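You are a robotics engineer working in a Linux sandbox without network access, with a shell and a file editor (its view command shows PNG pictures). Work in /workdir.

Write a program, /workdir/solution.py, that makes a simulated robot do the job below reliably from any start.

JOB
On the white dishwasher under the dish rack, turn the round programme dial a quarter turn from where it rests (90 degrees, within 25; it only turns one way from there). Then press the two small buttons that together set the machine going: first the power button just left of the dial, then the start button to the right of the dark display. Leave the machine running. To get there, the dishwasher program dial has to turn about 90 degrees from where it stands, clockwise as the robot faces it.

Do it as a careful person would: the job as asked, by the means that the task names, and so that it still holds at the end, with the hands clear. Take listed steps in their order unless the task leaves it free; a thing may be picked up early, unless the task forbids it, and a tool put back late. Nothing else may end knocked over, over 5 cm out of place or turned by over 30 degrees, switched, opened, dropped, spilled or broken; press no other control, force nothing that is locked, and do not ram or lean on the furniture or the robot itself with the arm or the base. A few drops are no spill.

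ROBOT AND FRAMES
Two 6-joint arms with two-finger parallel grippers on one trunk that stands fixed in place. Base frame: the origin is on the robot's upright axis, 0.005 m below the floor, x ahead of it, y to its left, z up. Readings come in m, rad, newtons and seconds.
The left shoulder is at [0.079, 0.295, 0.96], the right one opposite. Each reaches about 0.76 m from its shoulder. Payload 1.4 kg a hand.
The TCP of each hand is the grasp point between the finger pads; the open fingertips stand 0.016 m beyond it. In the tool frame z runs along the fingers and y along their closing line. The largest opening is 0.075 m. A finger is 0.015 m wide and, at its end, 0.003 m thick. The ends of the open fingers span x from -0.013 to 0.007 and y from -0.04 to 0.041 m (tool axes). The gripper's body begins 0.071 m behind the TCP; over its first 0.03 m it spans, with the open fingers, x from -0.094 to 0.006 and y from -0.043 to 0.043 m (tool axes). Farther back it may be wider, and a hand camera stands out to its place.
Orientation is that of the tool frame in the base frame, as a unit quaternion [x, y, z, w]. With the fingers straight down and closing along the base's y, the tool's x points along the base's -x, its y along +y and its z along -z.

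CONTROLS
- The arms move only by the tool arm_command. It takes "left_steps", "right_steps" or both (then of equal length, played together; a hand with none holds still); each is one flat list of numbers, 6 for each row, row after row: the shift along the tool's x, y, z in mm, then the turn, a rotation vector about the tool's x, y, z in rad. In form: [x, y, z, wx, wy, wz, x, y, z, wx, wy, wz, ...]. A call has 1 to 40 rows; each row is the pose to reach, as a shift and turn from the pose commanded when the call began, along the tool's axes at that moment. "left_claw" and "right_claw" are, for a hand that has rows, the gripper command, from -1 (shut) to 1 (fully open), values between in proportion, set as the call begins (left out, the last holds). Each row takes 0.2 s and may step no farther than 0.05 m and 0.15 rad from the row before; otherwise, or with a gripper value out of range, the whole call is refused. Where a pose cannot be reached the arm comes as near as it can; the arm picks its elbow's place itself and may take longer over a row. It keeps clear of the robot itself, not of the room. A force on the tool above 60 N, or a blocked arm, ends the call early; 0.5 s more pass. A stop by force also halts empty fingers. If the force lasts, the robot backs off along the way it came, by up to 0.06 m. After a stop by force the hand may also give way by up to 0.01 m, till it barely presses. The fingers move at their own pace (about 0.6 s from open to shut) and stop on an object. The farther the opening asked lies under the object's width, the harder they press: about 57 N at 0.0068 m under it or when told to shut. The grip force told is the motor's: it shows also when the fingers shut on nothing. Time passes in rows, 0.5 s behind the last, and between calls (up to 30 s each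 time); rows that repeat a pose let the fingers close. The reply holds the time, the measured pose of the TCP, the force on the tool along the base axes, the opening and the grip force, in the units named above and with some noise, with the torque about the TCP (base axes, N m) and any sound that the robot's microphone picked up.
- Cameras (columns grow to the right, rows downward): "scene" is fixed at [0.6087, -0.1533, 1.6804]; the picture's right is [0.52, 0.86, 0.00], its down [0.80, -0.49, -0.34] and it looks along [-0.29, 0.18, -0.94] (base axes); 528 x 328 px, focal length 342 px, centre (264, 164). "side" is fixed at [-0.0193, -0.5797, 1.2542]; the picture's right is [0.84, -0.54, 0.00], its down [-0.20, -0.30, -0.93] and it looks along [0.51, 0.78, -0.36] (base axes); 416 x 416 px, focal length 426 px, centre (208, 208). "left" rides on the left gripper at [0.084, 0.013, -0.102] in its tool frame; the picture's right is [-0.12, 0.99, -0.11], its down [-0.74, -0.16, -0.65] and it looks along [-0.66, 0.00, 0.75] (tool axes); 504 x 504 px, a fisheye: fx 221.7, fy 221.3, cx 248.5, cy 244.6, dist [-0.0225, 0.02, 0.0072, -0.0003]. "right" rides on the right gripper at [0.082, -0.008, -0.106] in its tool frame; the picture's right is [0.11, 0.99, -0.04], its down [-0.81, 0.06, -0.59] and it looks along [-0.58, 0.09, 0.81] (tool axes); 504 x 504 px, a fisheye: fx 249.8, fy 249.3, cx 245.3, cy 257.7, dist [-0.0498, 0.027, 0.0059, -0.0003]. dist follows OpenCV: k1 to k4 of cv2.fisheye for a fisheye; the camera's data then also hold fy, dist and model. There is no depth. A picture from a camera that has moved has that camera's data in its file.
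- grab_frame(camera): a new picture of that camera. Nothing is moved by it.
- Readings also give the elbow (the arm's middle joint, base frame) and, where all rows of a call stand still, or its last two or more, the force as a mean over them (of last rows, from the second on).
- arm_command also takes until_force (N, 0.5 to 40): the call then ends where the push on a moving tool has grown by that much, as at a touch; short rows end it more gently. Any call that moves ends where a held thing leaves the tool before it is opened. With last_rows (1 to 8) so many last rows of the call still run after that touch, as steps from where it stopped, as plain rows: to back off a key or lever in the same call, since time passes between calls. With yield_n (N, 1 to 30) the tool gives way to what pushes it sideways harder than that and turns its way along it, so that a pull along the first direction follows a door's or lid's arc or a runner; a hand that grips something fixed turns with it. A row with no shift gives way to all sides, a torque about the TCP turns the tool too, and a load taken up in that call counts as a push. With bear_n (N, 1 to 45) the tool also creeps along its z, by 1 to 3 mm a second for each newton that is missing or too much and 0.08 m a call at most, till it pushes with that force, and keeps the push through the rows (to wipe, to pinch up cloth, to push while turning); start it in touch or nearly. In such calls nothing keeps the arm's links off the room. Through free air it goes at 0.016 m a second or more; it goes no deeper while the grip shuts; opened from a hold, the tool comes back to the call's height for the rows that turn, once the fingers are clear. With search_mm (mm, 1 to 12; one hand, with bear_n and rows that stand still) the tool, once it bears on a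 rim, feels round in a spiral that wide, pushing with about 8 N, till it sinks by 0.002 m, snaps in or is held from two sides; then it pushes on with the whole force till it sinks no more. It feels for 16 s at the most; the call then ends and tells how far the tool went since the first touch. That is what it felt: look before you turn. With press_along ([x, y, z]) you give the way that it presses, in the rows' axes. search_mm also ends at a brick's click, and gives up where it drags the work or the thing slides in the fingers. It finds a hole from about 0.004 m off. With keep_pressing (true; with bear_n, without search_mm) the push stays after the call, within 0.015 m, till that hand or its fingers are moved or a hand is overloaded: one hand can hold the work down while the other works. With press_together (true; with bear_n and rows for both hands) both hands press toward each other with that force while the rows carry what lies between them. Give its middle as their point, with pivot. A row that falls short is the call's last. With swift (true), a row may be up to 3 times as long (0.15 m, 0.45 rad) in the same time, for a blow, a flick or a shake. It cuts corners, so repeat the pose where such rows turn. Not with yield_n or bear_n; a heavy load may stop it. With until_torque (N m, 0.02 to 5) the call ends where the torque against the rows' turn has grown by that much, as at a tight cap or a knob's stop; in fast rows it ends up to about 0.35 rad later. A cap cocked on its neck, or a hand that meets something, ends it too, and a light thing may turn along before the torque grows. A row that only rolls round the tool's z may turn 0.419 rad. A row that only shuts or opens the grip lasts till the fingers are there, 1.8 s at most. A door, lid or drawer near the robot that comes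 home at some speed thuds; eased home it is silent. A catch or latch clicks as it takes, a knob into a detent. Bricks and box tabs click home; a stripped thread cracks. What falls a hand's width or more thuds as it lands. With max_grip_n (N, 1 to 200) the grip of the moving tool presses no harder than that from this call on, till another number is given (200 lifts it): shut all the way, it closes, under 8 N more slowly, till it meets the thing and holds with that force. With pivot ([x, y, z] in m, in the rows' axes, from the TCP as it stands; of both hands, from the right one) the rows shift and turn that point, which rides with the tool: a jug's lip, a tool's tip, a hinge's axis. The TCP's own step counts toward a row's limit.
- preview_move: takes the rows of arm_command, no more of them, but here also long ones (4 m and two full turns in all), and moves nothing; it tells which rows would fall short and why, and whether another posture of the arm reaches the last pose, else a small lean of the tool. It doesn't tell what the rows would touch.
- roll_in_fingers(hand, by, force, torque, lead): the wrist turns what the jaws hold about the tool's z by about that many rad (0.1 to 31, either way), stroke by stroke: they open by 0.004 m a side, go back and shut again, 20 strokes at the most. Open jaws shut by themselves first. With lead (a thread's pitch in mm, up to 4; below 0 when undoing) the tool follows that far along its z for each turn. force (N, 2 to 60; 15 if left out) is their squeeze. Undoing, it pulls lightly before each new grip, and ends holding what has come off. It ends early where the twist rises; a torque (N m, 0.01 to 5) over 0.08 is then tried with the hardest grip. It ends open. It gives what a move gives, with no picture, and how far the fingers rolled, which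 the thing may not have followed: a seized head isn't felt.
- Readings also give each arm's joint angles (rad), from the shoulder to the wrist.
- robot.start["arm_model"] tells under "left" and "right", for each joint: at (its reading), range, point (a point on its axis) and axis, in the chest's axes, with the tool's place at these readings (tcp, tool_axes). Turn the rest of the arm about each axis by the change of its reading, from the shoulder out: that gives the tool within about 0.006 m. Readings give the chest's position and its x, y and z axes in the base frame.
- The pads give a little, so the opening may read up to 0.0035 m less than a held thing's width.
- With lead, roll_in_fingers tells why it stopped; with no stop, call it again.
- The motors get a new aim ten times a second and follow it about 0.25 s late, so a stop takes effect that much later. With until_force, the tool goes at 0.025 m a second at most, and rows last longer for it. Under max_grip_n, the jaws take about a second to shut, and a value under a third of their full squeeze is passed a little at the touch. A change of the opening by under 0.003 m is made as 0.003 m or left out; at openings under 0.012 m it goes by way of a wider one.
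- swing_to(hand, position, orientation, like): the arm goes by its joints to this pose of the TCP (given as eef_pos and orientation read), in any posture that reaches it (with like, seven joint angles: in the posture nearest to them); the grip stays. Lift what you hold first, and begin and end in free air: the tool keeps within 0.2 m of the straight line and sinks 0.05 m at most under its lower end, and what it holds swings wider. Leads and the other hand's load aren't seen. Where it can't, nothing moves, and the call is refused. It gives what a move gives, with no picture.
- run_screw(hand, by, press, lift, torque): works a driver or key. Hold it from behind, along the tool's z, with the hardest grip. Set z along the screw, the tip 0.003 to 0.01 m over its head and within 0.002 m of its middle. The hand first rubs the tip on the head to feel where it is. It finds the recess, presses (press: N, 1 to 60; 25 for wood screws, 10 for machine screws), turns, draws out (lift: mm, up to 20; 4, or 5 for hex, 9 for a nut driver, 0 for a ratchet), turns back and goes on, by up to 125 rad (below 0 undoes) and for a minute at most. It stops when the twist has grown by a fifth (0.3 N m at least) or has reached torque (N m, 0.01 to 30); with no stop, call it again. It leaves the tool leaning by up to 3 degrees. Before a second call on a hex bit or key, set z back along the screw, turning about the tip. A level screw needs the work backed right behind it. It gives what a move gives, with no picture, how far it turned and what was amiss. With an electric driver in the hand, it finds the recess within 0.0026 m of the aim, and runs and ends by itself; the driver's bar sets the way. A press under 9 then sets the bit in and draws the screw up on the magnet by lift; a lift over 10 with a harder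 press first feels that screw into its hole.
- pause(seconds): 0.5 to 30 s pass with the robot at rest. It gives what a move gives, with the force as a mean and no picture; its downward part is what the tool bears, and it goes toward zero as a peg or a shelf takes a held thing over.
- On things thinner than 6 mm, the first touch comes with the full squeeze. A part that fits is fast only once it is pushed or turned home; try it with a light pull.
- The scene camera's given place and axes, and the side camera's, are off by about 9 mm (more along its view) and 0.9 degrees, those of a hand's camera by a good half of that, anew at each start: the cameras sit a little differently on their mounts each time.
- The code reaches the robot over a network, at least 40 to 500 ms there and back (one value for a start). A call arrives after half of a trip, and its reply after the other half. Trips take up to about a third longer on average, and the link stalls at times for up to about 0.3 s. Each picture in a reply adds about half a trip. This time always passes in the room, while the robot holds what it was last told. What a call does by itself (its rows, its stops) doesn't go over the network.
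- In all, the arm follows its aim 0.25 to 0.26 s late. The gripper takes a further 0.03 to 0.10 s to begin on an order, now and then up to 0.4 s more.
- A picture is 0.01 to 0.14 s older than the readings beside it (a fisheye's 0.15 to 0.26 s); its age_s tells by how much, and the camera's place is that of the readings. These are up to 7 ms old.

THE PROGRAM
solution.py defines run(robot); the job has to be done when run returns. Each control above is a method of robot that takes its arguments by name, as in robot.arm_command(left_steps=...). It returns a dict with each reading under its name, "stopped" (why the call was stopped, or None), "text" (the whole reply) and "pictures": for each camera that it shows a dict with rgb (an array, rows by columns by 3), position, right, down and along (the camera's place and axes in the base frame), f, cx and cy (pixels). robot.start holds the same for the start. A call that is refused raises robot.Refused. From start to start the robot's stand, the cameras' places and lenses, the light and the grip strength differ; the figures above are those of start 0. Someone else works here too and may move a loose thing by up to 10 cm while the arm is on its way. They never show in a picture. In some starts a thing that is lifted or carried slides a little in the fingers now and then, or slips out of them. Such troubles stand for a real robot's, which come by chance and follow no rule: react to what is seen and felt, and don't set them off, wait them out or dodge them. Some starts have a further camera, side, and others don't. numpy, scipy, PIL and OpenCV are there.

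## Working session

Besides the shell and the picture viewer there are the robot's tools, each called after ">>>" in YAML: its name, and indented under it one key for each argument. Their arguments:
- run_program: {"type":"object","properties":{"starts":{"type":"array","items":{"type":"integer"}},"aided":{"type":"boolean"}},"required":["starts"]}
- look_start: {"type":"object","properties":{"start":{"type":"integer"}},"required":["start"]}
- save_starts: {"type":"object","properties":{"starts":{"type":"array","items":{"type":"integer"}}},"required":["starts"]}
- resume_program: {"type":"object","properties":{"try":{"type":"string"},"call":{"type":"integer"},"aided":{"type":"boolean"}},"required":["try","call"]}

Start 0 reads:
clock: 0.0
left_eef_pos: [0.3325, 0.2101, 0.9523]
left_orientation: [-0.001, 1.0, -0.003, -0.002]
left_wrist_force: [-0.7, -0.4, -0.1]
left_ft_torque: [0.0, -0.02, 0.02]
left_gripper_width: 0.075
left_grip_force: 0.0
left_joint angles: [0.274, 0.225, 0.0, 1.686, 1.234, 1.566, 0.276]
left_elbow: [0.136, 0.279, 1.2169]
right_eef_pos: [0.2597, -0.081, 1.0126]
right_orientation: [-0.001, 1.0, 0.004, -0.001]
right_wrist_force: [-0.1, -1.2, -0.5]
right_ft_torque: [0.01, 0.01, 0.04]
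right_gripper_width: 0.075
right_grip_force: 0.1
right_joint angles: [0.728, 0.216, 0.0, 1.457, 1.464, 1.564, 0.726]
right_elbow: [0.117, -0.2489, 1.2179]
chest position: [-0.0001, 0.0, 0.96]
chest axes: [[1.0, 0.0005, 0.0], [-0.0005, 1.0, 0.0], [0.0, 0.0, 1.0]]
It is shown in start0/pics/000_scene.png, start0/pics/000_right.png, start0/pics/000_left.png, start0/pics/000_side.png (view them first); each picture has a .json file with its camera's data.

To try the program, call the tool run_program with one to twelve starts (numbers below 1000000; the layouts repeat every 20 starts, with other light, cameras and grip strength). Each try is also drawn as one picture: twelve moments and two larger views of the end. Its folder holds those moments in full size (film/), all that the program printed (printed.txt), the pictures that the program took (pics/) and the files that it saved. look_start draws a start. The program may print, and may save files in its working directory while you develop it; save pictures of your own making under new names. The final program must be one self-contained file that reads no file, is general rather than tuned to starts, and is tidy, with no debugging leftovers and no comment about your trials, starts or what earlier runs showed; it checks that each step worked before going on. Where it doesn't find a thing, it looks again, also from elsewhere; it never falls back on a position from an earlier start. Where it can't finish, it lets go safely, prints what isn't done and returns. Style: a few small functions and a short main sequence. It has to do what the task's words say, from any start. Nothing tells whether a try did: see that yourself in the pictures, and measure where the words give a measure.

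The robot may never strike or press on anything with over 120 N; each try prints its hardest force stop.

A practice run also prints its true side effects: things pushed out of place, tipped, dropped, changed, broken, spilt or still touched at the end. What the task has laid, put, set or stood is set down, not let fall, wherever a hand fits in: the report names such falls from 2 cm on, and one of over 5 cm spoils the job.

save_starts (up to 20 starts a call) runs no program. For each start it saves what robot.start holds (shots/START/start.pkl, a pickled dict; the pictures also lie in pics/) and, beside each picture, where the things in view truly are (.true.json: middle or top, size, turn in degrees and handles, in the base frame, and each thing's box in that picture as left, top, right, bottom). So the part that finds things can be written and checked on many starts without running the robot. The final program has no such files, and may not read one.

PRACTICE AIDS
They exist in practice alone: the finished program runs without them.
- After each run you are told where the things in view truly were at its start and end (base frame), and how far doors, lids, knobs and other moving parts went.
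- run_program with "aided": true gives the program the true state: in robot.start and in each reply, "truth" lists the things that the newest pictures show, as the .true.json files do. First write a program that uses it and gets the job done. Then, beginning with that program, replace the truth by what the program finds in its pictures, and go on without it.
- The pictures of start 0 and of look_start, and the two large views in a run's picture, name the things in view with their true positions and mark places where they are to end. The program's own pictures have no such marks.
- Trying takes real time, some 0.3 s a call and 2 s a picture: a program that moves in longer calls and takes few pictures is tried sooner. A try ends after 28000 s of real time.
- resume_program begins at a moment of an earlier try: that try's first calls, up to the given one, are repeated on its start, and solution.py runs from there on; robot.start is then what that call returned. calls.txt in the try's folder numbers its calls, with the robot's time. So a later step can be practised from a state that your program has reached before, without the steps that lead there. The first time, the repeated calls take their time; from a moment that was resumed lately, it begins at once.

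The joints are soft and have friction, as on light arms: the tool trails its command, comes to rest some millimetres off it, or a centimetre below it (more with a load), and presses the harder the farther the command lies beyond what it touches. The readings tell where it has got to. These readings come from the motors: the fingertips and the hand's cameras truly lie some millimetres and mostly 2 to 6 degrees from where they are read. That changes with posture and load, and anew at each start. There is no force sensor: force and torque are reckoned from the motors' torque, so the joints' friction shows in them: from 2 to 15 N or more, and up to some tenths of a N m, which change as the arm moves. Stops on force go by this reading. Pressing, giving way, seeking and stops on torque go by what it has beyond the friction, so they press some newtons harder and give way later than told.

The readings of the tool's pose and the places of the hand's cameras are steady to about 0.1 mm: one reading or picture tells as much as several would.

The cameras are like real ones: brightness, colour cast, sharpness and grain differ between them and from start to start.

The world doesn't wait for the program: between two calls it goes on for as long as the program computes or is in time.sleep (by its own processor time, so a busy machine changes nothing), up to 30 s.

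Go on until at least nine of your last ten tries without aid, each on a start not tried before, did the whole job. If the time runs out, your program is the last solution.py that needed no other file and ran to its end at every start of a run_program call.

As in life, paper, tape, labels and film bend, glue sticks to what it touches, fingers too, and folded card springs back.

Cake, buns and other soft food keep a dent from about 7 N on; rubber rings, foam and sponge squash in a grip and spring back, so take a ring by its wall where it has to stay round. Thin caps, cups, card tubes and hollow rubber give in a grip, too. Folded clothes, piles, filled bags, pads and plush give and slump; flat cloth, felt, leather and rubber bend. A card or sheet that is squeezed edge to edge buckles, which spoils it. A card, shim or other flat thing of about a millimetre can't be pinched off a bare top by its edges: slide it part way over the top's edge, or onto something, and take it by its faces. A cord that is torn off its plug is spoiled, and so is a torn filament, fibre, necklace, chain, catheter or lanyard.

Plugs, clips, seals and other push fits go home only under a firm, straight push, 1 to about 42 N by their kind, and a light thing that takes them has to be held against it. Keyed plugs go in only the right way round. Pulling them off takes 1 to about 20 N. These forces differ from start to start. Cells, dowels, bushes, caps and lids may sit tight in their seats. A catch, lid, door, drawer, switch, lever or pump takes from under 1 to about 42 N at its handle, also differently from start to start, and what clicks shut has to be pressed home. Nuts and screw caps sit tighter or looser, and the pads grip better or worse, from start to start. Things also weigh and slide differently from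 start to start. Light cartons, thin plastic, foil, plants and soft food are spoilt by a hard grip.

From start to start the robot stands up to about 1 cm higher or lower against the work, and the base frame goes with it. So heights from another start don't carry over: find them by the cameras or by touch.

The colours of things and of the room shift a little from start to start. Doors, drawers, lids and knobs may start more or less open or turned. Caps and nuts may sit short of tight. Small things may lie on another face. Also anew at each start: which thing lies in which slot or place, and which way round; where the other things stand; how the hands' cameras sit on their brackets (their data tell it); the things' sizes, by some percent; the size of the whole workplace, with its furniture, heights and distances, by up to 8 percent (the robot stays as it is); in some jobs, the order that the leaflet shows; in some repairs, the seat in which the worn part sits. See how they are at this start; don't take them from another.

```bash
cd /workdir && ls -laR . | head -50 && for f in start0/pics/*.json; do echo $f; cat $f; echo; done
```

```text
.:
total 16
drwxr-xr-x  4 agent agent 4096 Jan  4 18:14 .
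drwxr-xr-x 22 root  root  4096 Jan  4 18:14 ..
drwxr-xr-x  2 agent agent 4096 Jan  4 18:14 pics
drwxr-xr-x  3 agent agent 4096 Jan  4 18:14 start0

./pics:
total 8
drwxr-xr-x 2 agent agent 4096 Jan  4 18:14 .
drwxr-xr-x 4 agent agent 4096 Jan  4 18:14 ..

./start0:
total 12
drwxr-xr-x 3 agent agent 4096 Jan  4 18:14 .
drwxr-xr-x 4 agent agent 4096 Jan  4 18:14 ..
drwxr-xr-x 2 agent agent 4096 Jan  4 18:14 pics

./start0/pics:
total 1212
drwxr-xr-x 2 agent agent   4096 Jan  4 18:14 .
drwxr-xr-x 3 agent agent   4096 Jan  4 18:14 ..
-rw-r--r-- 1 agent agent    274 Jan  1  1970 000_left.json
-rw-r--r-- 1 agent agent 331306 Jan  1  1970 000_left.png
-rw-r--r-- 1 agent agent    274 Jan  1  1970 000_right.json
-rw-r--r-- 1 agent agent 370327 Jan  1  1970 000_right.png
-rw-r--r-- 1 agent agent    197 Jan  1  1970 000_scene.json
-rw-r--r-- 1 agent agent 277426 Jan  1  1970 000_scene.png
-rw-r--r-- 1 agent agent    200 Jan  1  1970 000_side.json
-rw-r--r-- 1 agent agent 231905 Jan  1  1970 000_side.png
start0/pics/000_left.json
{"position": [0.2475, 0.2246, 1.0541], "right": [0.1216, 0.9872, 0.1036], "down": [0.7466, -0.1598, 0.6458], "along": [0.6541, -0.0011, -0.7564], "f": 221.7, "cx": 248.5, "cy": 244.6, "fy": 221.3, "dist": [-0.0225, 0.02, 0.0072, -0.0003], "model": "fisheye", "age_s": 0.179}
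start0/pics/000_right.json
{"position": [0.177, -0.0909, 1.1189], "right": [-0.1088, 0.9929, 0.0474], "down": [0.8093, 0.0608, 0.5843], "along": [0.5773, 0.1019, -0.8102], "f": 249.8, "cx": 245.3, "cy": 257.7, "fy": 249.3, "dist": [-0.0498, 0.027, 0.0059, -0.0003], "model": "fisheye", "age_s": 0.155}
start0/pics/000_scene.json
{"position": [0.6087, -0.1533, 1.6804], "right": [0.5171, 0.8559, 0.0], "down": [0.8048, -0.4862, -0.3404], "along": [-0.2913, 0.176, -0.9403], "f": 341.6, "cx": 264.0, "cy": 164.0, "age_s": 0.117}
start0/pics/000_side.json
{"position": [-0.0193, -0.5797, 1.2542], "right": [0.8397, -0.5431, 0.0], "down": [-0.1952, -0.3018, -0.9332], "along": [0.5068, 0.7836, -0.3594], "f": 425.6, "cx": 208.0, "cy": 208.0, "age_s": 0.062}
```

View /workdir/start0/pics/000_scene.png

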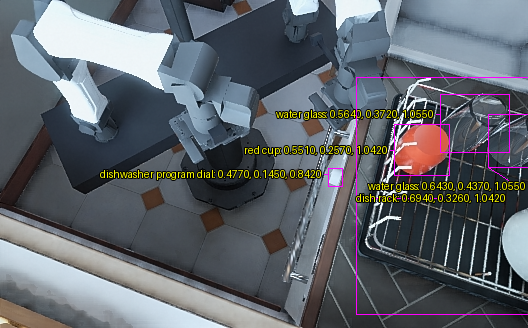

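View /workdir/start0/pics/000_right.png

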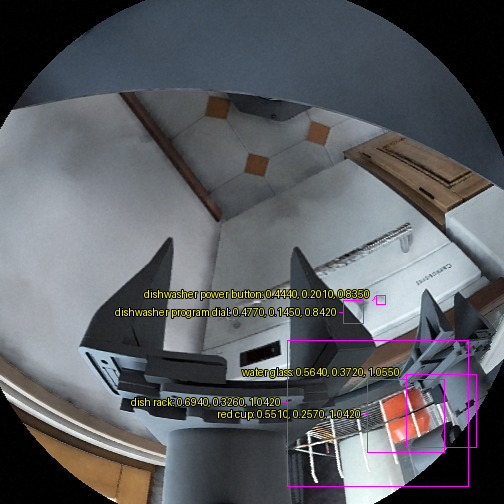

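View /workdir/start0/pics/000_left.png

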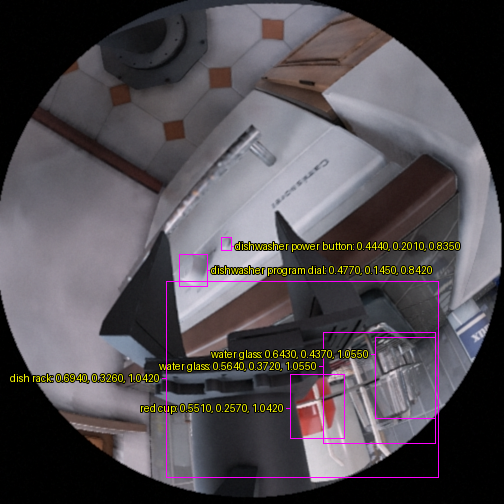

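View /workdir/start0/pics/000_side.png

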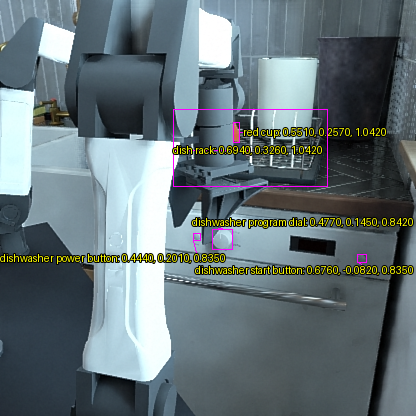

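>>> save_starts:
  starts: [0,1,2,3,4,5,6,7,8,9,10,11,12,13,14,15,16,17,18,19]

```text
shots/0: start.pkl, pics/000_scene.true.json, pics/000_right.true.json, pics/000_left.true.json, pics/000_side.true.json
shots/1: start.pkl, pics/000_scene.true.json, pics/000_right.true.json, pics/000_left.true.json, pics/000_side.true.json
shots/2: start.pkl, pics/000_scene.true.json, pics/000_right.true.json, pics/000_left.true.json, pics/000_side.true.json
shots/3: start.pkl, pics/000_scene.true.json, pics/000_right.true.json, pics/000_left.true.json, pics/000_side.true.json
shots/4: start.pkl, pics/000_scene.true.json, pics/000_right.true.json, pics/000_left.true.json, pics/000_side.true.json
shots/5: start.pkl, pics/000_scene.true.json, pics/000_right.true.json, pics/000_left.true.json, pics/000_side.true.json
shots/6: start.pkl, pics/000_scene.true.json, pics/000_right.true.json, pics/000_left.true.json, pics/000_side.true.json
shots/7: start.pkl, pics/000_scene.true.json, pics/000_right.true.json, pics/000_left.true.json, pics/000_side.true.json
shots/8: start.pkl, pics/000_scene.true.json, pics/000_right.true.json, pics/000_left.true.json, pics/000_side.true.json
shots/9: start.pkl, pics/000_scene.true.json, pics/000_right.true.json, pics/000_left.true.json, pics/000_side.true.json
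shots/10: start.pkl, pics/000_scene.true.json, pics/000_right.true.json, pics/000_left.true.json, pics/000_side.true.json
shots/11: start.pkl, pics/000_scene.true.json, pics/000_right.true.json, pics/000_left.true.json
shots/12: start.pkl, pics/000_scene.true.json, pics/000_right.true.json, pics/000_left.true.json, pics/000_side.true.json
shots/13: start.pkl, pics/000_scene.true.json, pics/000_right.true.json, pics/000_left.true.json, pics/000_side.true.json
shots/14: start.pkl, pics/000_scene.true.json, pics/000_right.true.json, pics/000_left.true.json, pics/000_side.true.json
shots/15: start.pkl, pics/000_scene.true.json, pics/000_right.true.json, pics/000_left.true.json, pics/000_side.true.json
shots/16: start.pkl, pics/000_scene.true.json, pics/000_right.true.json, pics/000_left.true.json, pics/000_side.true.json
shots/17: start.pkl, pics/000_scene.true.json, pics/000_right.true.json, pics/000_left.true.json, pics/000_side.true.json
shots/18: start.pkl, pics/000_scene.true.json, pics/000_right.true.json, pics/000_left.true.json, pics/000_side.true.json
shots/19: start.pkl, pics/000_scene.true.json, pics/000_right.true.json, pics/000_left.true.json, pics/000_side.true.json
```

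```bash
cd /workdir && ls shots/0 shots/0/pics && cat shots/0/pics/000_side.true.json && python3 -c "
import pickle
d=pickle.load(open('shots/0/start.pkl','rb'))
for k,v in d.items():
    if k=='pictures':
        for c,p in v.items(): print(c,{a:(b if a!='rgb' else b.shape) for a,b in p.items()})
    else: print(k,repr(v))
"; python3 -c "import cv2,scipy,numpy,sys;print(cv2.__version__,scipy.__version__,numpy.__version__,sys.version)"; nproc; free -g; pip list 2>/dev/null
```

```text
shots/0:
pics
start.pkl

shots/0/pics:
000_left.json
000_left.png
000_left.true.json
000_right.json
000_right.png
000_right.true.json
000_scene.json
000_scene.png
000_scene.true.json
000_side.json
000_side.png
000_side.true.json
{"time_s": 0.0, "things": [{"name": "dishwasher program dial", "centre": [0.477, 0.145, 0.842], "handles": [[0.475, 0.143, 0.842]], "moves": "turns", "axis": [0.77, 0.63, 0.0], "pivot": [0.487, 0.153, 0.842], "now": 0.0, "shut_open": [0.0, 240.0], "box": [212, 229, 232, 249]}, {"name": "dishwasher power button", "centre": [0.444, 0.201, 0.835], "handles": [[0.442, 0.2, 0.835]], "moves": "slides", "axis": [0.77, 0.63, 0.0], "now": -0.0, "shut_open": [0.0, 0.002], "box": [193, 233, 200, 240]}, {"name": "dishwasher start button", "centre": [0.676, -0.082, 0.835], "handles": [[0.675, -0.083, 0.835]], "moves": "slides", "axis": [0.77, 0.63, 0.0], "now": -0.0, "shut_open": [0.0, 0.002], "box": [357, 254, 366, 262]}, {"name": "red cup", "centre": [0.551, 0.257, 1.042], "size": [0.084, 0.085, 0.081], "yaw": -141.0, "tilt": 180, "foot_top_z": [1.001, 1.082], "box": [233, 122, 239, 142]}, {"name": "water glass", "centre": [0.564, 0.372, 1.055], "size": [0.084, 0.085, 0.108], "yaw": -141.0, "tilt": 180, "foot_top_z": [1.001, 1.109]}, {"name": "dish rack", "centre": [0.694, 0.326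, 1.042], "size": [0.431, 0.388, 0.158], "yaw": -141.0, "tilt": 0, "foot_top_z": [0.964, 1.121], "box": [173, 109, 327, 186]}, {"name": "water glass", "centre": [0.643, 0.437, 1.055], "size": [0.084, 0.085, 0.108], "yaw": -141.0, "tilt": 180, "foot_top_z": [1.001, 1.109]}]}stopped None
text 'clock: 0.0\nleft_eef_pos: [0.3325, 0.2101, 0.9523]\nleft_orientation: [-0.001, 1.0, -0.003, -0.002]\nleft_wrist_force: [-0.7, -0.4, -0.1]\nleft_ft_torque: [0.0, -0.02, 0.02]\nleft_gripper_width: 0.075\nleft_grip_force: 0.0\nleft_joint angles: [0.274, 0.225, 0.0, 1.686, 1.234, 1.566, 0.276]\nleft_elbow: [0.136, 0.279, 1.2169]\nright_eef_pos: [0.2597, -0.081, 1.0126]\nright_orientation: [-0.001, 1.0, 0.004, -0.001]\nright_wrist_force: [-0.1, -1.2, -0.5]\nright_ft_torque: [0.01, 0.01, 0.04]\nright_gripper_width: 0.075\nright_grip_force: 0.1\nright_joint angles: [0.728, 0.216, 0.0, 1.457, 1.464, 1.564, 0.726]\nright_elbow: [0.117, -0.2489, 1.2179]\nchest position: [-0.0001, 0.0, 0.96]\nchest axes: [[1.0, 0.0005, 0.0], [-0.0005, 1.0, 0.0], [0.0, 0.0, 1.0]]'
clock 0.0
left_eef_pos [0.3325, 0.2101, 0.9523]
left_orientation [-0.001, 1.0, -0.003, -0.002]
left_wrist_force [-0.7, -0.4, -0.1]
left_ft_torque [0.0, -0.02, 0.02]
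left_gripper_width 0.075
left_grip_force 0.0
left_joint angles [0.274, 0.225, 0.0, 1.686, 1.234, 1.566, 0.276]
left_elbow [0.136, 0.279, 1.2169]
right_eef_pos [0.2597, -0.081, 1.0126]
right_orientation [-0.001, 1.0, 0.004, -0.001]
right_wrist_force [-0.1, -1.2, -0.5]
right_ft_torque [0.01, 0.01, 0.04]
right_gripper_width 0.075
right_grip_force 0.1
right_joint angles [0.728, 0.216, 0.0, 1.457, 1.464, 1.564, 0.726]
right_elbow [0.117, -0.2489, 1.2179]
chest position [-0.0001, 0.0, 0.96]
chest axes [[1.0, 0.0005, 0.0], [-0.0005, 1.0, 0.0], [0.0, 0.0, 1.0]]
scene {'position': array([ 0.6087, -0.1533,  1.6804]), 'right': array([0.5171, 0.8559, 0.    ]), 'down': array([ 0.8048, -0.4862, -0.3404]), 'along': array([-0.2913,  0.176 , -0.9403]), 'f': 341.6, 'cx': 264.0, 'cy': 164.0, 'age_s': 0.117, 'rgb': (328, 528, 3)}
right {'position': array([ 0.177 , -0.0909,  1.1189]), 'right': array([-0.1088,  0.9929,  0.0474]), 'down': array([0.8093, 0.0608, 0.5843]), 'along': array([ 0.5773,  0.1019, -0.8102]), 'f': 249.8, 'cx': 245.3, 'cy': 257.7, 'fy': 249.3, 'dist': array([-0.0498,  0.027 ,  0.0059, -0.0003]), 'model': 'fisheye', 'age_s': 0.155, 'rgb': (504, 504, 3)}
left {'position': array([0.2475, 0.2246, 1.0541]), 'right': array([0.1216, 0.9872, 0.1036]), 'down': array([ 0.7466, -0.1598,  0.6458]), 'along': array([ 0.6541, -0.0011, -0.7564]), 'f': 221.7, 'cx': 248.5, 'cy': 244.6, 'fy': 221.3, 'dist': array([-0.0225,  0.02  ,  0.0072, -0.0003]), 'model': 'fisheye', 'age_s': 0.179, 'rgb': (504, 504, 3)}
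side {'position': array([-0.0193, -0.5797,  1.2542]), 'right': array([ 0.8397, -0.5431,  0.    ]), 'down': array([-0.1952, -0.3018, -0.9332]), 'along': array([ 0.5068,  0.7836, -0.3594]), 'f': 425.6, 'cx': 208.0, 'cy': 208.0, 'age_s': 0.062, 'rgb': (416, 416, 3)}
arm_model {'left': {'at': [0.27349, 0.2248, 0.0, 1.68546, 1.23395, 1.56486, 0.27506], 'range': [[-2.58309, 3.01942], [-1.53589, 2.05949], [0.0, 0.0], [0.03491, 3.05433], [-1.53589, 1.53589], [0.03491, 3.10669], [-2.05949, 2.05949]], 'point': [[0.06, 0.3, -0.0409], [0.0792, 0.2946, 0.0], [0.0792, 0.2946, 0.0], [0.1359, 0.2787, 0.2574], [0.3776, 0.2109, 0.2324], [0.4154, 0.2003, 0.1583], [0.3772, 0.2108, 0.1231]], 'axis': [[0.0, 0.0, -1.0], [0.2701, 0.9628, 0.0], [0.0, 0.0, 0.0], [0.2701, 0.9628, 0.0], [0.2701, 0.9628, 0.0], [0.9628, -0.2701, -0.0026], [0.0041, 0.0049, 1.0]], 'slides': [False, False, False, False, False, False, False], 'tcp': [0.3327, 0.2101, -0.0077], 'tool_axes': [[-1.0, -0.0016, 0.0041], [-0.0016, 1.0, -0.0049], [-0.0041, -0.0049, -1.0]]}, 'right': {'at': [0.7285, 0.21555, 0.0, 1.45665, 1.46433, 1.56294, 0.72693], 'range': [[-2.58309, 3.01942], [-1.53589, 2.05949], [0.0, 0.0], [0.03491, 3.05433], [-1.53589, 1.53589], [0.03491, 3.10669], [-2.05949, 2.05949]], 'point': [[0.06, -0.3, -0.0409], [0.0749, -0.2867, 0.0], [0.0749, -0.2867, 0.0], [0.1171, -0.2491, 0.2579], [0.3035, -0.0828, 0.2928], [0.3332, -0.0562, 0.219], [0.3037, -0.0822, 0.1835]], 'axis': [[0.0, 0.0, 1.0], [-0.6657, 0.7462, 0.0], [0.0, 0.0, 0.0], [-0.6657, 0.7462, 0.0], [-0.6657, 0.7462, 0.0], [-0.7462, -0.6657, -0.005], [-0.0015, 0.0091, -1.0]], 'slides': [False, False, False, False, False, False, False], 'tcp': [0.2595, -0.0811, 0.0525], 'tool_axes': [[-1.0, -0.0016, 0.0015], [-0.0016, 1.0, 0.0092], [-0.0015, 0.0091, -1.0]]}}
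4.12.0 1.16.1 2.3.5 3.13.15 (main, Aug  5 2026, 12:25:43) [GCC 15.3.0]
2
               total        used        free      shared  buff/cache   available
Mem:               3           0           3           0           0           3
Swap:              0           0           0
```

```bash
cd /workdir && python3 -c "
import pickle,json,glob,numpy as np
for s in range(20):
    d=pickle.load(open(f'shots/{s}/start.pkl','rb'))
    T={}
    for f in glob.glob(f'shots/{s}/pics/*.true.json'):
        j=json.load(open(f))
        if s==0 and 'side' in f: print(type(j))
        for t in (j if isinstance(j,list) else j.get('things',[])):
            T[t['name']]=t
    print(s,d['left_eef_pos'],d['right_eef_pos'], d['chest position'])
    for k,t in T.items():
        if 'dishw' in k: print('   ',{a:b for a,b in t.items() if a!='box'})
"
```

```text
<class 'dict'>
0 [0.3325, 0.2101, 0.9523] [0.2597, -0.081, 1.0126] [-0.0001, 0.0, 0.96]
    {'name': 'dishwasher program dial', 'centre': [0.477, 0.145, 0.842], 'handles': [[0.475, 0.143, 0.842]], 'moves': 'turns', 'axis': [0.77, 0.63, 0.0], 'pivot': [0.487, 0.153, 0.842], 'now': 0.0, 'shut_open': [0.0, 240.0]}
    {'name': 'dishwasher power button', 'centre': [0.444, 0.201, 0.835], 'handles': [[0.442, 0.2, 0.835]], 'moves': 'slides', 'axis': [0.77, 0.63, 0.0], 'now': -0.0, 'shut_open': [0.0, 0.002]}
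    {'name': 'dishwasher start button', 'centre': [0.676, -0.082, 0.835], 'handles': [[0.675, -0.083, 0.835]], 'moves': 'slides', 'axis': [0.77, 0.63, 0.0], 'now': -0.0, 'shut_open': [0.0, 0.002]}
1 [0.2946, 0.5631, 0.9604] [0.2629, -0.0701, 0.9876] [0.0, -0.0, 0.9599]
    {'name': 'dishwasher program dial', 'centre': [0.511, 0.186, 0.844], 'handles': [[0.509, 0.185, 0.844]], 'moves': 'turns', 'axis': [0.76, 0.64, 0.0], 'pivot': [0.52, 0.194, 0.844], 'now': 0.0, 'shut_open': [0.0, 240.0]}
    {'name': 'dishwasher power button', 'centre': [0.477, 0.242, 0.838], 'handles': [[0.476, 0.241, 0.838]], 'moves': 'slides', 'axis': [0.76, 0.64, 0.0], 'now': -0.0, 'shut_open': [0.0, 0.002]}
2 [0.3538, 0.1754, 0.9061] [0.3793, -0.2061, 0.9538] [0.0, -0.0001, 0.9599]
    {'name': 'dishwasher program dial', 'centre': [0.543, 0.092, 0.728], 'handles': [[0.541, 0.09, 0.728]], 'moves': 'turns', 'axis': [0.76, 0.65, 0.0], 'pivot': [0.551, 0.098, 0.728], 'now': 0.0, 'shut_open': [0.0, 240.0]}
    {'name': 'dishwasher power button', 'centre': [0.513, 0.139, 0.722], 'handles': [[0.512, 0.138, 0.722]], 'moves': 'slides', 'axis': [0.76, 0.65, 0.0], 'now': -0.0, 'shut_open': [0.0, 0.002]}
3 [0.3482, 0.5064, 0.9041] [0.3013, -0.1425, 0.9596] [-0.0001, 0.0, 0.9601]
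    {'name': 'dishwasher program dial', 'centre': [0.535, 0.066, 0.741], 'handles': [[0.534, 0.064, 0.741]], 'moves': 'turns', 'axis': [0.78, 0.62, 0.0], 'pivot': [0.544, 0.072, 0.741], 'now': 0.0, 'shut_open': [0.0, 240.0]}
    {'name': 'dishwasher power button', 'centre': [0.507, 0.116, 0.736], 'handles': [[0.505, 0.115, 0.736]], 'moves': 'slides', 'axis': [0.78, 0.62, 0.0], 'now': -0.0, 'shut_open': [0.0, 0.002]}
4 [0.3529, 0.2513, 0.9245] [0.3736, -0.1248, 0.9074] [0.0001, 0.0002, 0.9602]
    {'name': 'dishwasher program dial', 'centre': [0.578, 0.177, 0.744], 'handles': [[0.576, 0.176, 0.744]], 'moves': 'turns', 'axis': [0.72, 0.69, 0.0], 'pivot': [0.585, 0.185, 0.744], 'now': 0.0, 'shut_open': [0.0, 240.0]}
    {'name': 'dishwasher power button', 'centre': [0.544, 0.225, 0.738], 'handles': [[0.543, 0.223, 0.738]], 'moves': 'slides', 'axis': [0.72, 0.69, 0.0], 'now': -0.0, 'shut_open': [0.0, 0.002]}
    {'name': 'dishwasher start button', 'centre': [0.768, -0.01, 0.738], 'handles': [[0.767, -0.011, 0.738]], 'moves': 'slides', 'axis': [0.72, 0.69, 0.0], 'now': -0.0, 'shut_open': [0.0, 0.002]}
5 [0.3375, 0.2081, 0.9596] [0.2665, -0.0562, 0.9776] [0.0, 0.0001, 0.96]
    {'name': 'dishwasher program dial', 'centre': [0.516, 0.204, 0.753], 'handles': [[0.514, 0.202, 0.753]], 'moves': 'turns', 'axis': [0.68, 0.73, 0.0], 'pivot': [0.523, 0.211, 0.753], 'now': 0.0, 'shut_open': [0.0, 240.0]}
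    {'name': 'dishwasher power button', 'centre': [0.479, 0.249, 0.747], 'handles': [[0.478, 0.248, 0.747]], 'moves': 'slides', 'axis': [0.68, 0.73, 0.0], 'now': -0.0, 'shut_open': [0.0, 0.002]}
6 [0.2907, 0.5586, 0.9623] [0.3732, -0.1281, 0.9236] [0.0001, 0.0001, 0.9599]
    {'name': 'dishwasher program dial', 'centre': [0.513, 0.186, 0.813], 'handles': [[0.511, 0.184, 0.813]], 'moves': 'turns', 'axis': [0.67, 0.74, 0.0], 'pivot': [0.52, 0.195, 0.813], 'now': 0.0, 'shut_open': [0.0, 240.0]}
    {'name': 'dishwasher power button', 'centre': [0.472, 0.235, 0.807], 'handles': [[0.471, 0.233, 0.807]], 'moves': 'slides', 'axis': [0.67, 0.74, 0.0], 'now': -0.0, 'shut_open': [0.0, 0.002]}
    {'name': 'dishwasher start button', 'centre': [0.737, -0.003, 0.807], 'handles': [[0.736, -0.004, 0.807]], 'moves': 'slides', 'axis': [0.67, 0.74, 0.0], 'now': -0.0, 'shut_open': [0.0, 0.002]}
7 [0.2052, 0.5164, 0.9904] [0.2719, -0.0084, 0.9248] [0.0002, 0.0002, 0.9599]
    {'name': 'dishwasher program dial', 'centre': [0.466, 0.258, 0.814], 'handles': [[0.464, 0.256, 0.814]], 'moves': 'turns', 'axis': [0.64, 0.77, 0.0], 'pivot': [0.474, 0.267, 0.814], 'now': 0.0, 'shut_open': [0.0, 240.0]}
    {'name': 'dishwasher power button', 'centre': [0.424, 0.305, 0.807], 'handles': [[0.423, 0.304, 0.807]], 'moves': 'slides', 'axis': [0.64, 0.77, 0.0], 'now': -0.0, 'shut_open': [0.0, 0.002]}
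8 [0.4107, 0.2328, 0.9024] [0.3287, -0.0558, 0.9164] [-0.0001, -0.0, 0.9601]
    {'name': 'dishwasher program dial', 'centre': [0.55, 0.186, 0.732], 'handles': [[0.548, 0.184, 0.732]], 'moves': 'turns', 'axis': [0.74, 0.67, 0.0], 'pivot': [0.558, 0.193, 0.732], 'now': 0.0, 'shut_open': [0.0, 240.0]}
    {'name': 'dishwasher power button', 'centre': [0.518, 0.234, 0.726], 'handles': [[0.517, 0.233, 0.726]], 'moves': 'slides', 'axis': [0.74, 0.67, 0.0], 'now': -0.0, 'shut_open': [0.0, 0.002]}
    {'name': 'dishwasher start button', 'centre': [0.736, -0.006, 0.726], 'handles': [[0.735, -0.007, 0.726]], 'moves': 'slides', 'axis': [0.74, 0.67, 0.0], 'now': -0.0, 'shut_open': [0.0, 0.002]}
9 [0.3354, 0.207, 0.9389] [0.2674, -0.0487, 0.9667] [-0.0002, 0.0, 0.9599]
    {'name': 'dishwasher program dial', 'centre': [0.496, 0.191, 0.796], 'handles': [[0.494, 0.189, 0.796]], 'moves': 'turns', 'axis': [0.62, 0.78, 0.0], 'pivot': [0.503, 0.2, 0.796], 'now': 0.0, 'shut_open': [0.0, 240.0]}
    {'name': 'dishwasher power button', 'centre': [0.453, 0.237, 0.79], 'handles': [[0.452, 0.236, 0.79]], 'moves': 'slides', 'axis': [0.62, 0.78, 0.0], 'now': -0.0, 'shut_open': [0.0, 0.002]}
    {'name': 'dishwasher start button', 'centre': [0.729, 0.019, 0.79], 'handles': [[0.728, 0.017, 0.79]], 'moves': 'slides', 'axis': [0.62, 0.78, 0.0], 'now': -0.0, 'shut_open': [0.0, 0.002]}
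10 [0.3486, 0.1883, 0.9053] [0.3125, -0.114, 0.9645] [-0.0, 0.0001, 0.9601]
    {'name': 'dishwasher program dial', 'centre': [0.543, 0.15, 0.752], 'handles': [[0.542, 0.149, 0.752]], 'moves': 'turns', 'axis': [0.71, 0.7, 0.0], 'pivot': [0.551, 0.158, 0.752], 'now': 0.0, 'shut_open': [0.0, 240.0]}
    {'name': 'dishwasher power button', 'centre': [0.509, 0.198, 0.746], 'handles': [[0.508, 0.197, 0.746]], 'moves': 'slides', 'axis': [0.71, 0.7, 0.0], 'now': -0.0, 'shut_open': [0.0, 0.002]}
    {'name': 'dishwasher start button', 'centre': [0.738, -0.036, 0.746], 'handles': [[0.737, -0.037, 0.746]], 'moves': 'slides', 'axis': [0.71, 0.7, 0.0], 'now': -0.0, 'shut_open': [0.0, 0.002]}
11 [0.2774, 0.28, 0.8748] [0.3294, -0.0463, 0.8527] [-0.0, 0.0, 0.9599]
    {'name': 'dishwasher program dial', 'centre': [0.471, 0.25, 0.708], 'handles': [[0.469, 0.248, 0.708]], 'moves': 'turns', 'axis': [0.62, 0.78, 0.0], 'pivot': [0.477, 0.258, 0.708], 'now': 0.0, 'shut_open': [0.0, 240.0]}
    {'name': 'dishwasher power button', 'centre': [0.433, 0.291, 0.702], 'handles': [[0.432, 0.29, 0.702]], 'moves': 'slides', 'axis': [0.62, 0.78, 0.0], 'now': -0.0, 'shut_open': [0.0, 0.002]}
12 [0.3235, 0.2282, 0.935] [0.2713, -0.0182, 0.9009] [-0.0001, 0.0, 0.9601]
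    {'name': 'dishwasher program dial', 'centre': [0.507, 0.241, 0.718], 'handles': [[0.505, 0.239, 0.718]], 'moves': 'turns', 'axis': [0.63, 0.78, 0.0], 'pivot': [0.513, 0.249, 0.718], 'now': 0.0, 'shut_open': [0.0, 240.0]}
    {'name': 'dishwasher power button', 'centre': [0.469, 0.282, 0.713], 'handles': [[0.468, 0.281, 0.713]], 'moves': 'slides', 'axis': [0.63, 0.78, 0.0], 'now': -0.0, 'shut_open': [0.0, 0.002]}
13 [0.3012, 0.1443, 0.9996] [0.312, -0.114, 0.9456] [-0.0, -0.0001, 0.9599]
    {'name': 'dishwasher program dial', 'centre': [0.519, 0.116, 0.835], 'handles': [[0.517, 0.114, 0.835]], 'moves': 'turns', 'axis': [0.77, 0.63, 0.0], 'pivot': [0.528, 0.124, 0.835], 'now': 0.0, 'shut_open': [0.0, 240.0]}
    {'name': 'dishwasher power button', 'centre': [0.485, 0.172, 0.829], 'handles': [[0.484, 0.171, 0.829]], 'moves': 'slides', 'axis': [0.77, 0.63, 0.0], 'now': -0.0, 'shut_open': [0.0, 0.002]}
    {'name': 'dishwasher start button', 'centre': [0.718, -0.111, 0.829], 'handles': [[0.717, -0.113, 0.829]], 'moves': 'slides', 'axis': [0.77, 0.63, 0.0], 'now': -0.0, 'shut_open': [0.0, 0.002]}
14 [0.2353, 0.4907, 1.0167] [0.3221, -0.083, 0.9484] [-0.0001, 0.0, 0.9598]
    {'name': 'dishwasher program dial', 'centre': [0.542, 0.194, 0.818], 'handles': [[0.54, 0.193, 0.818]], 'moves': 'turns', 'axis': [0.73, 0.69, 0.0], 'pivot': [0.551, 0.202, 0.818], 'now': 0.0, 'shut_open': [0.0, 240.0]}
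    {'name': 'dishwasher power button', 'centre': [0.506, 0.247, 0.811], 'handles': [[0.505, 0.245, 0.811]], 'moves': 'slides', 'axis': [0.73, 0.69, 0.0], 'now': -0.0, 'shut_open': [0.0, 0.002]}
    {'name': 'dishwasher start button', 'centre': [0.75, -0.013, 0.811], 'handles': [[0.749, -0.014, 0.811]], 'moves': 'slides', 'axis': [0.73, 0.69, 0.0], 'now': -0.0, 'shut_open': [0.0, 0.002]}
15 [0.3335, 0.2081, 0.9845] [0.3254, -0.0678, 0.9096] [0.0001, 0.0003, 0.9599]
    {'name': 'dishwasher program dial', 'centre': [0.499, 0.21, 0.799], 'handles': [[0.498, 0.208, 0.799]], 'moves': 'turns', 'axis': [0.63, 0.78, 0.0], 'pivot': [0.507, 0.219, 0.799], 'now': 0.0, 'shut_open': [0.0, 240.0]}
    {'name': 'dishwasher power button', 'centre': [0.457, 0.256, 0.792], 'handles': [[0.456, 0.255, 0.792]], 'moves': 'slides', 'axis': [0.63, 0.78, 0.0], 'now': -0.0, 'shut_open': [0.0, 0.002]}
    {'name': 'dishwasher start button', 'centre': [0.73, 0.036, 0.792], 'handles': [[0.728, 0.035, 0.792]], 'moves': 'slides', 'axis': [0.63, 0.78, 0.0], 'now': -0.0, 'shut_open': [0.0, 0.002]}
16 [0.3357, 0.2074, 0.9789] [0.2648, -0.0628, 0.9846] [0.0001, 0.0001, 0.9601]
    {'name': 'dishwasher program dial', 'centre': [0.545, 0.158, 0.826], 'handles': [[0.543, 0.156, 0.826]], 'moves': 'turns', 'axis': [0.71, 0.7, 0.0], 'pivot': [0.553, 0.166, 0.826], 'now': 0.0, 'shut_open': [0.0, 240.0]}
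    {'name': 'dishwasher power button', 'centre': [0.507, 0.21, 0.82], 'handles': [[0.505, 0.209, 0.82]], 'moves': 'slides', 'axis': [0.71, 0.7, 0.0], 'now': -0.0, 'shut_open': [0.0, 0.002]}
    {'name': 'dishwasher start button', 'centre': [0.762, -0.048, 0.82], 'handles': [[0.761, -0.049, 0.82]], 'moves': 'slides', 'axis': [0.71, 0.7, 0.0], 'now': -0.0, 'shut_open': [0.0, 0.002]}
17 [0.3092, 0.2455, 0.9981] [0.3324, -0.0373, 0.9094] [0.0001, 0.0002, 0.9599]
    {'name': 'dishwasher program dial', 'centre': [0.487, 0.243, 0.798], 'handles': [[0.486, 0.241, 0.798]], 'moves': 'turns', 'axis': [0.64, 0.77, 0.0], 'pivot': [0.495, 0.252, 0.798], 'now': 0.0, 'shut_open': [0.0, 240.0]}
    {'name': 'dishwasher power button', 'centre': [0.445, 0.29, 0.792], 'handles': [[0.444, 0.289, 0.792]], 'moves': 'slides', 'axis': [0.64, 0.77, 0.0], 'now': -0.0, 'shut_open': [0.0, 0.002]}
    {'name': 'dishwasher start button', 'centre': [0.717, 0.066, 0.792], 'handles': [[0.716, 0.064, 0.792]], 'moves': 'slides', 'axis': [0.64, 0.77, 0.0], 'now': -0.0, 'shut_open': [0.0, 0.002]}
18 [0.3069, 0.2488, 0.8985] [0.3261, -0.0642, 0.897] [-0.0, 0.0002, 0.9598]
    {'name': 'dishwasher program dial', 'centre': [0.495, 0.247, 0.743], 'handles': [[0.494, 0.245, 0.743]], 'moves': 'turns', 'axis': [0.62, 0.79, 0.0], 'pivot': [0.502, 0.256, 0.743], 'now': 0.0, 'shut_open': [0.0, 240.0]}
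    {'name': 'dishwasher power button', 'centre': [0.455, 0.29, 0.737], 'handles': [[0.454, 0.288, 0.737]], 'moves': 'slides', 'axis': [0.62, 0.79, 0.0], 'now': -0.0, 'shut_open': [0.0, 0.002]}
    {'name': 'dishwasher start button', 'centre': [0.712, 0.088, 0.737], 'handles': [[0.711, 0.086, 0.737]], 'moves': 'slides', 'axis': [0.62, 0.79, 0.0], 'now': -0.0, 'shut_open': [0.0, 0.002]}
19 [0.3648, 0.1532, 0.9456] [0.3156, -0.1059, 0.9831] [0.0001, -0.0001, 0.96]
    {'name': 'dishwasher program dial', 'centre': [0.509, 0.116, 0.753], 'handles': [[0.507, 0.114, 0.753]], 'moves': 'turns', 'axis': [0.77, 0.64, 0.0], 'pivot': [0.517, 0.123, 0.753], 'now': 0.0, 'shut_open': [0.0, 240.0]}
    {'name': 'dishwasher power button', 'centre': [0.479, 0.166, 0.747], 'handles': [[0.478, 0.164, 0.747]], 'moves': 'slides', 'axis': [0.77, 0.64, 0.0], 'now': -0.0, 'shut_open': [0.0, 0.002]}
    {'name': 'dishwasher start button', 'centre': [0.686, -0.085, 0.747], 'handles': [[0.684, -0.086, 0.747]], 'moves': 'slides', 'axis': [0.77, 0.64, 0.0], 'now': -0.0, 'shut_open': [0.0, 0.002]}
```

```bash
cd /workdir && mkdir -p my && python3 -c "
import pickle,json,glob,numpy as np,cv2
for cam,sz in (('scene',(480,298)),('side',(380,380)),('left',(380,380)),('right',(380,380))):
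    ims=[]
    for s in range(20):
        d=pickle.load(open(f'shots/{s}/start.pkl','rb'))
        p=d['pictures'].get(cam)
        if p is not None: print(cam,s,p['rgb'].shape,p['position'],p['along'],p['f'])
        im=np.zeros((sz[1],sz[0],3),np.uint8) if p is None else cv2.resize(p['rgb'][:,:,::-1],sz,interpolation=cv2.INTER_AREA)
        cv2.putText(im,str(s),(5,20),0,0.7,(0,255,255),2)
        ims.append(im)
    n=4 if cam=='scene' else 5
    cv2.imwrite(f'my/all_{cam}.png',np.vstack([np.hstack(ims[i:i+n]) for i in range(0,20,n)]))
"
```

```text
scene 0 (328, 528, 3) [ 0.6087 -0.1533  1.6804] [-0.2913  0.176  -0.9403] 341.6
scene 1 (328, 528, 3) [-0.0676  0.7084  1.9538] [ 0.357  -0.4462 -0.8206] 450.6
scene 2 (328, 528, 3) [ 0.3193 -0.0039  1.5925] [ 0.126  -0.0523 -0.9907] 338.6
scene 3 (328, 528, 3) [0.0114 0.6914 1.3287] [ 0.4474 -0.6629 -0.6003] 450.6
scene 4 (328, 528, 3) [ 0.265  -0.0069  1.6007] [ 0.2397  0.0873 -0.9669] 450.6
scene 5 (328, 528, 3) [0.0057 0.6707 1.6984] [ 0.4641 -0.5121 -0.7228] 450.6
scene 6 (328, 528, 3) [ 0.2227 -0.3671  1.5894] [ 0.2556  0.5257 -0.8114] 450.6
scene 7 (328, 528, 3) [0.3658 0.0618 1.7545] [ 0.016   0.1607 -0.9869] 345.0
scene 8 (328, 528, 3) [ 0.2958 -0.0593  1.579 ] [ 0.1882  0.1217 -0.9746] 450.6
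scene 9 (328, 528, 3) [ 0.5433 -0.2026  1.6401] [-0.1507  0.3127 -0.9378] 450.6
scene 10 (328, 528, 3) [ 0.5278 -0.217   1.5985] [-0.1061  0.2973 -0.9489] 450.6
scene 11 (328, 528, 3) [0.459  0.1136 1.5742] [-0.11    0.0029 -0.9939] 355.6
scene 12 (328, 528, 3) [ 0.6392 -0.0114  1.5567] [-0.281   0.1191 -0.9523] 368.2
scene 13 (328, 528, 3) [ 0.4868 -0.1743  1.7085] [-0.0859  0.1893 -0.9782] 404.4
scene 14 (328, 528, 3) [-0.505   0.9892  1.975 ] [ 0.5627 -0.5421 -0.6241] 450.6
scene 15 (328, 528, 3) [0.1302 0.4987 1.4761] [ 0.4434 -0.4526 -0.7737] 450.6
scene 16 (328, 528, 3) [-0.3736  0.989   1.7826] [ 0.5374 -0.6521 -0.5347] 450.6
scene 17 (328, 528, 3) [-0.1241  0.4648  1.3015] [ 0.6601 -0.477  -0.5802] 450.6
scene 18 (328, 528, 3) [ 0.2197 -0.1108  1.5697] [ 0.255   0.2673 -0.9292] 450.6
scene 19 (328, 528, 3) [-0.0018 -0.5237  1.242 ] [ 0.52    0.7037 -0.4841] 450.6
side 0 (416, 416, 3) [-0.0193 -0.5797  1.2542] [ 0.5068  0.7836 -0.3594] 425.6
side 1 (416, 416, 3) [-0.0989  0.8221  1.2478] [ 0.5612 -0.75   -0.3501] 536.1
side 2 (416, 416, 3) [-0.0097  0.4954  1.1558] [ 0.6943 -0.6045 -0.3906] 571.5
side 3 (416, 416, 3) [0.2742 0.2371 1.7017] [ 0.17   -0.1758 -0.9696] 381.2
side 4 (416, 416, 3) [ 0.0335 -0.5746  1.0074] [ 0.5978  0.7838 -0.1681] 571.5
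side 5 (416, 416, 3) [-0.2761  0.8514  1.2036] [ 0.616  -0.7178 -0.3245] 571.5
side 6 (416, 416, 3) [0.2517 0.2902 1.7635] [ 0.1894 -0.3218 -0.9277] 571.5
side 7 (416, 416, 3) [-0.9763  0.9626  1.2642] [ 0.8525 -0.4806 -0.2054] 571.5
side 8 (416, 416, 3) [ 0.0547 -0.5193  1.1368] [ 0.5974  0.7195 -0.354 ] 571.5
side 9 (416, 416, 3) [ 0.0753 -0.6249  1.0927] [ 0.4728  0.8541 -0.2165] 528.9
side 10 (416, 416, 3) [-0.2475  0.8423  1.144 ] [ 0.6924 -0.6721 -0.2624] 571.5
side 12 (416, 416, 3) [-0.1234  0.5182  1.1323] [ 0.7162 -0.5831 -0.3834] 571.5
side 13 (416, 416, 3) [-0.0561  0.562   1.119 ] [ 0.5963 -0.7652 -0.2428] 571.5
side 14 (416, 416, 3) [-0.1601  0.7466  1.1998] [ 0.6788 -0.6806 -0.2756] 571.5
side 15 (416, 416, 3) [ 0.4037 -0.1151  1.6645] [ 0.0105  0.2167 -0.9762] 428.9
side 16 (416, 416, 3) [ 0.0698 -0.6181  1.22  ] [ 0.521   0.7911 -0.3204] 527.0
side 17 (416, 416, 3) [-0.7371  1.0112  1.2388] [ 0.7624 -0.6112 -0.2127] 571.5
side 18 (416, 416, 3) [-0.783   0.8801  1.3287] [ 0.7939 -0.5185 -0.3175] 571.5
side 19 (416, 416, 3) [-0.2552  0.8373  1.1266] [ 0.5873 -0.7752 -0.2326] 571.5
left 0 (504, 504, 3) [0.2475 0.2246 1.0541] [ 0.6541 -0.0011 -0.7564] 221.7
left 1 (504, 504, 3) [0.211  0.5729 1.063 ] [ 0.5788 -0.0639 -0.813 ] 231.0
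left 2 (504, 504, 3) [0.2719 0.1794 1.0055] [ 0.5698  0.0179 -0.8215] 244.1
left 3 (504, 504, 3) [0.2591 0.5156 1.0069] [ 0.5633 -0.0536 -0.8245] 247.0
left 4 (504, 504, 3) [0.2714 0.2546 1.0262] [ 0.612   0.0023 -0.7909] 232.6
left 5 (504, 504, 3) [0.2499 0.2224 1.0606] [ 0.6326  0.0076 -0.7745] 240.1
left 6 (504, 504, 3) [0.2105 0.5628 1.0627] [ 0.6123 -0.0444 -0.7895] 254.8
left 7 (504, 504, 3) [0.1182 0.5189 1.0917] [ 0.5696 -0.0531 -0.8202] 240.1
left 8 (504, 504, 3) [0.3272 0.2358 1.0037] [ 0.6576 -0.0124 -0.7532] 227.9
left 9 (504, 504, 3) [0.2539 0.2205 1.0429] [ 0.567  -0.0121 -0.8236] 250.0
left 10 (504, 504, 3) [0.2638 0.1983 1.0064] [ 0.6351 -0.0477 -0.771 ] 233.0
left 11 (504, 504, 3) [0.2001 0.2956 0.9751] [ 0.5979  0.0072 -0.8015] 232.6
left 12 (504, 504, 3) [0.2423 0.2311 1.034 ] [ 0.6583 -0.0379 -0.7518] 232.2
left 13 (504, 504, 3) [0.2221 0.1517 1.1014] [ 0.5478 -0.0466 -0.8353] 230.1
left 14 (504, 504, 3) [0.154  0.4946 1.1163] [ 0.6137 -0.113  -0.7815] 246.9
left 15 (504, 504, 3) [0.2568 0.2143 1.0858] [ 0.6673 -0.1023 -0.7377] 250.8
left 16 (504, 504, 3) [0.2538 0.2197 1.0794] [ 0.5632 -0.0358 -0.8256] 242.7
left 17 (504, 504, 3) [0.23   0.2539 1.097 ] [ 0.6517 -0.0251 -0.758 ] 249.6
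left 18 (504, 504, 3) [0.2273 0.2573 0.9981] [ 0.653  -0.0106 -0.7573] 256.5
left 19 (504, 504, 3) [0.28   0.161  1.0458] [ 0.6029 -0.1008 -0.7914] 242.4
right 0 (504, 504, 3) [ 0.177  -0.0909  1.1189] [ 0.5773  0.1019 -0.8102] 249.8
right 1 (504, 504, 3) [ 0.1744 -0.0843  1.0926] [ 0.6201  0.1213 -0.7751] 243.2
right 2 (504, 504, 3) [ 0.2937 -0.2177  1.055 ] [ 0.5769 -0.0068 -0.8167] 224.4
right 3 (504, 504, 3) [ 0.2196 -0.1534  1.0659] [ 0.5931  0.0098 -0.8051] 233.2
right 4 (504, 504, 3) [ 0.2921 -0.1308  1.0129] [ 0.5526  0.1036 -0.8269] 241.1
right 5 (504, 504, 3) [ 0.183  -0.069   1.0784] [ 0.6398  0.1013 -0.7618] 254.3
right 6 (504, 504, 3) [ 0.2856 -0.1425  1.0274] [ 0.5784  0.072  -0.8125] 230.4
right 7 (504, 504, 3) [ 0.1923 -0.0145  1.026 ] [ 0.5511  0.0378 -0.8336] 243.6
right 8 (504, 504, 3) [ 0.2477 -0.0684  1.0167] [ 0.558   0.0732 -0.8265] 246.4
right 9 (504, 504, 3) [ 0.1819 -0.0632  1.0719] [ 0.5464  0.1006 -0.8314] 241.1
right 10 (504, 504, 3) [ 0.2265 -0.1253  1.07  ] [ 0.5739  0.0864 -0.8144] 247.3
right 11 (504, 504, 3) [ 0.2421 -0.0594  0.9566] [ 0.5408  0.1274 -0.8314] 231.2
right 12 (504, 504, 3) [ 0.1837 -0.0295  1.0075] [ 0.5745  0.0171 -0.8183] 249.9
right 13 (504, 504, 3) [ 0.2276 -0.1268  1.0521] [ 0.5504  0.0141 -0.8348] 235.1
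right 14 (504, 504, 3) [ 0.2366 -0.0884  1.0528] [ 0.6541  0.0582 -0.7542] 230.6
right 15 (504, 504, 3) [ 0.2454 -0.0743  1.0107] [ 0.6144  0.0872 -0.7842] 255.2
right 16 (504, 504, 3) [ 0.1823 -0.0715  1.0867] [ 0.5704  0.1299 -0.8111] 245.6
right 17 (504, 504, 3) [ 0.2416 -0.0419  1.0132] [ 0.5885  0.0359 -0.8077] 242.4
right 18 (504, 504, 3) [ 0.2468 -0.0773  0.9989] [ 0.5589  0.0862 -0.8247] 247.9
right 19 (504, 504, 3) [ 0.234  -0.1195  1.0892] [ 0.6649  0.0186 -0.7467] 258.9
```

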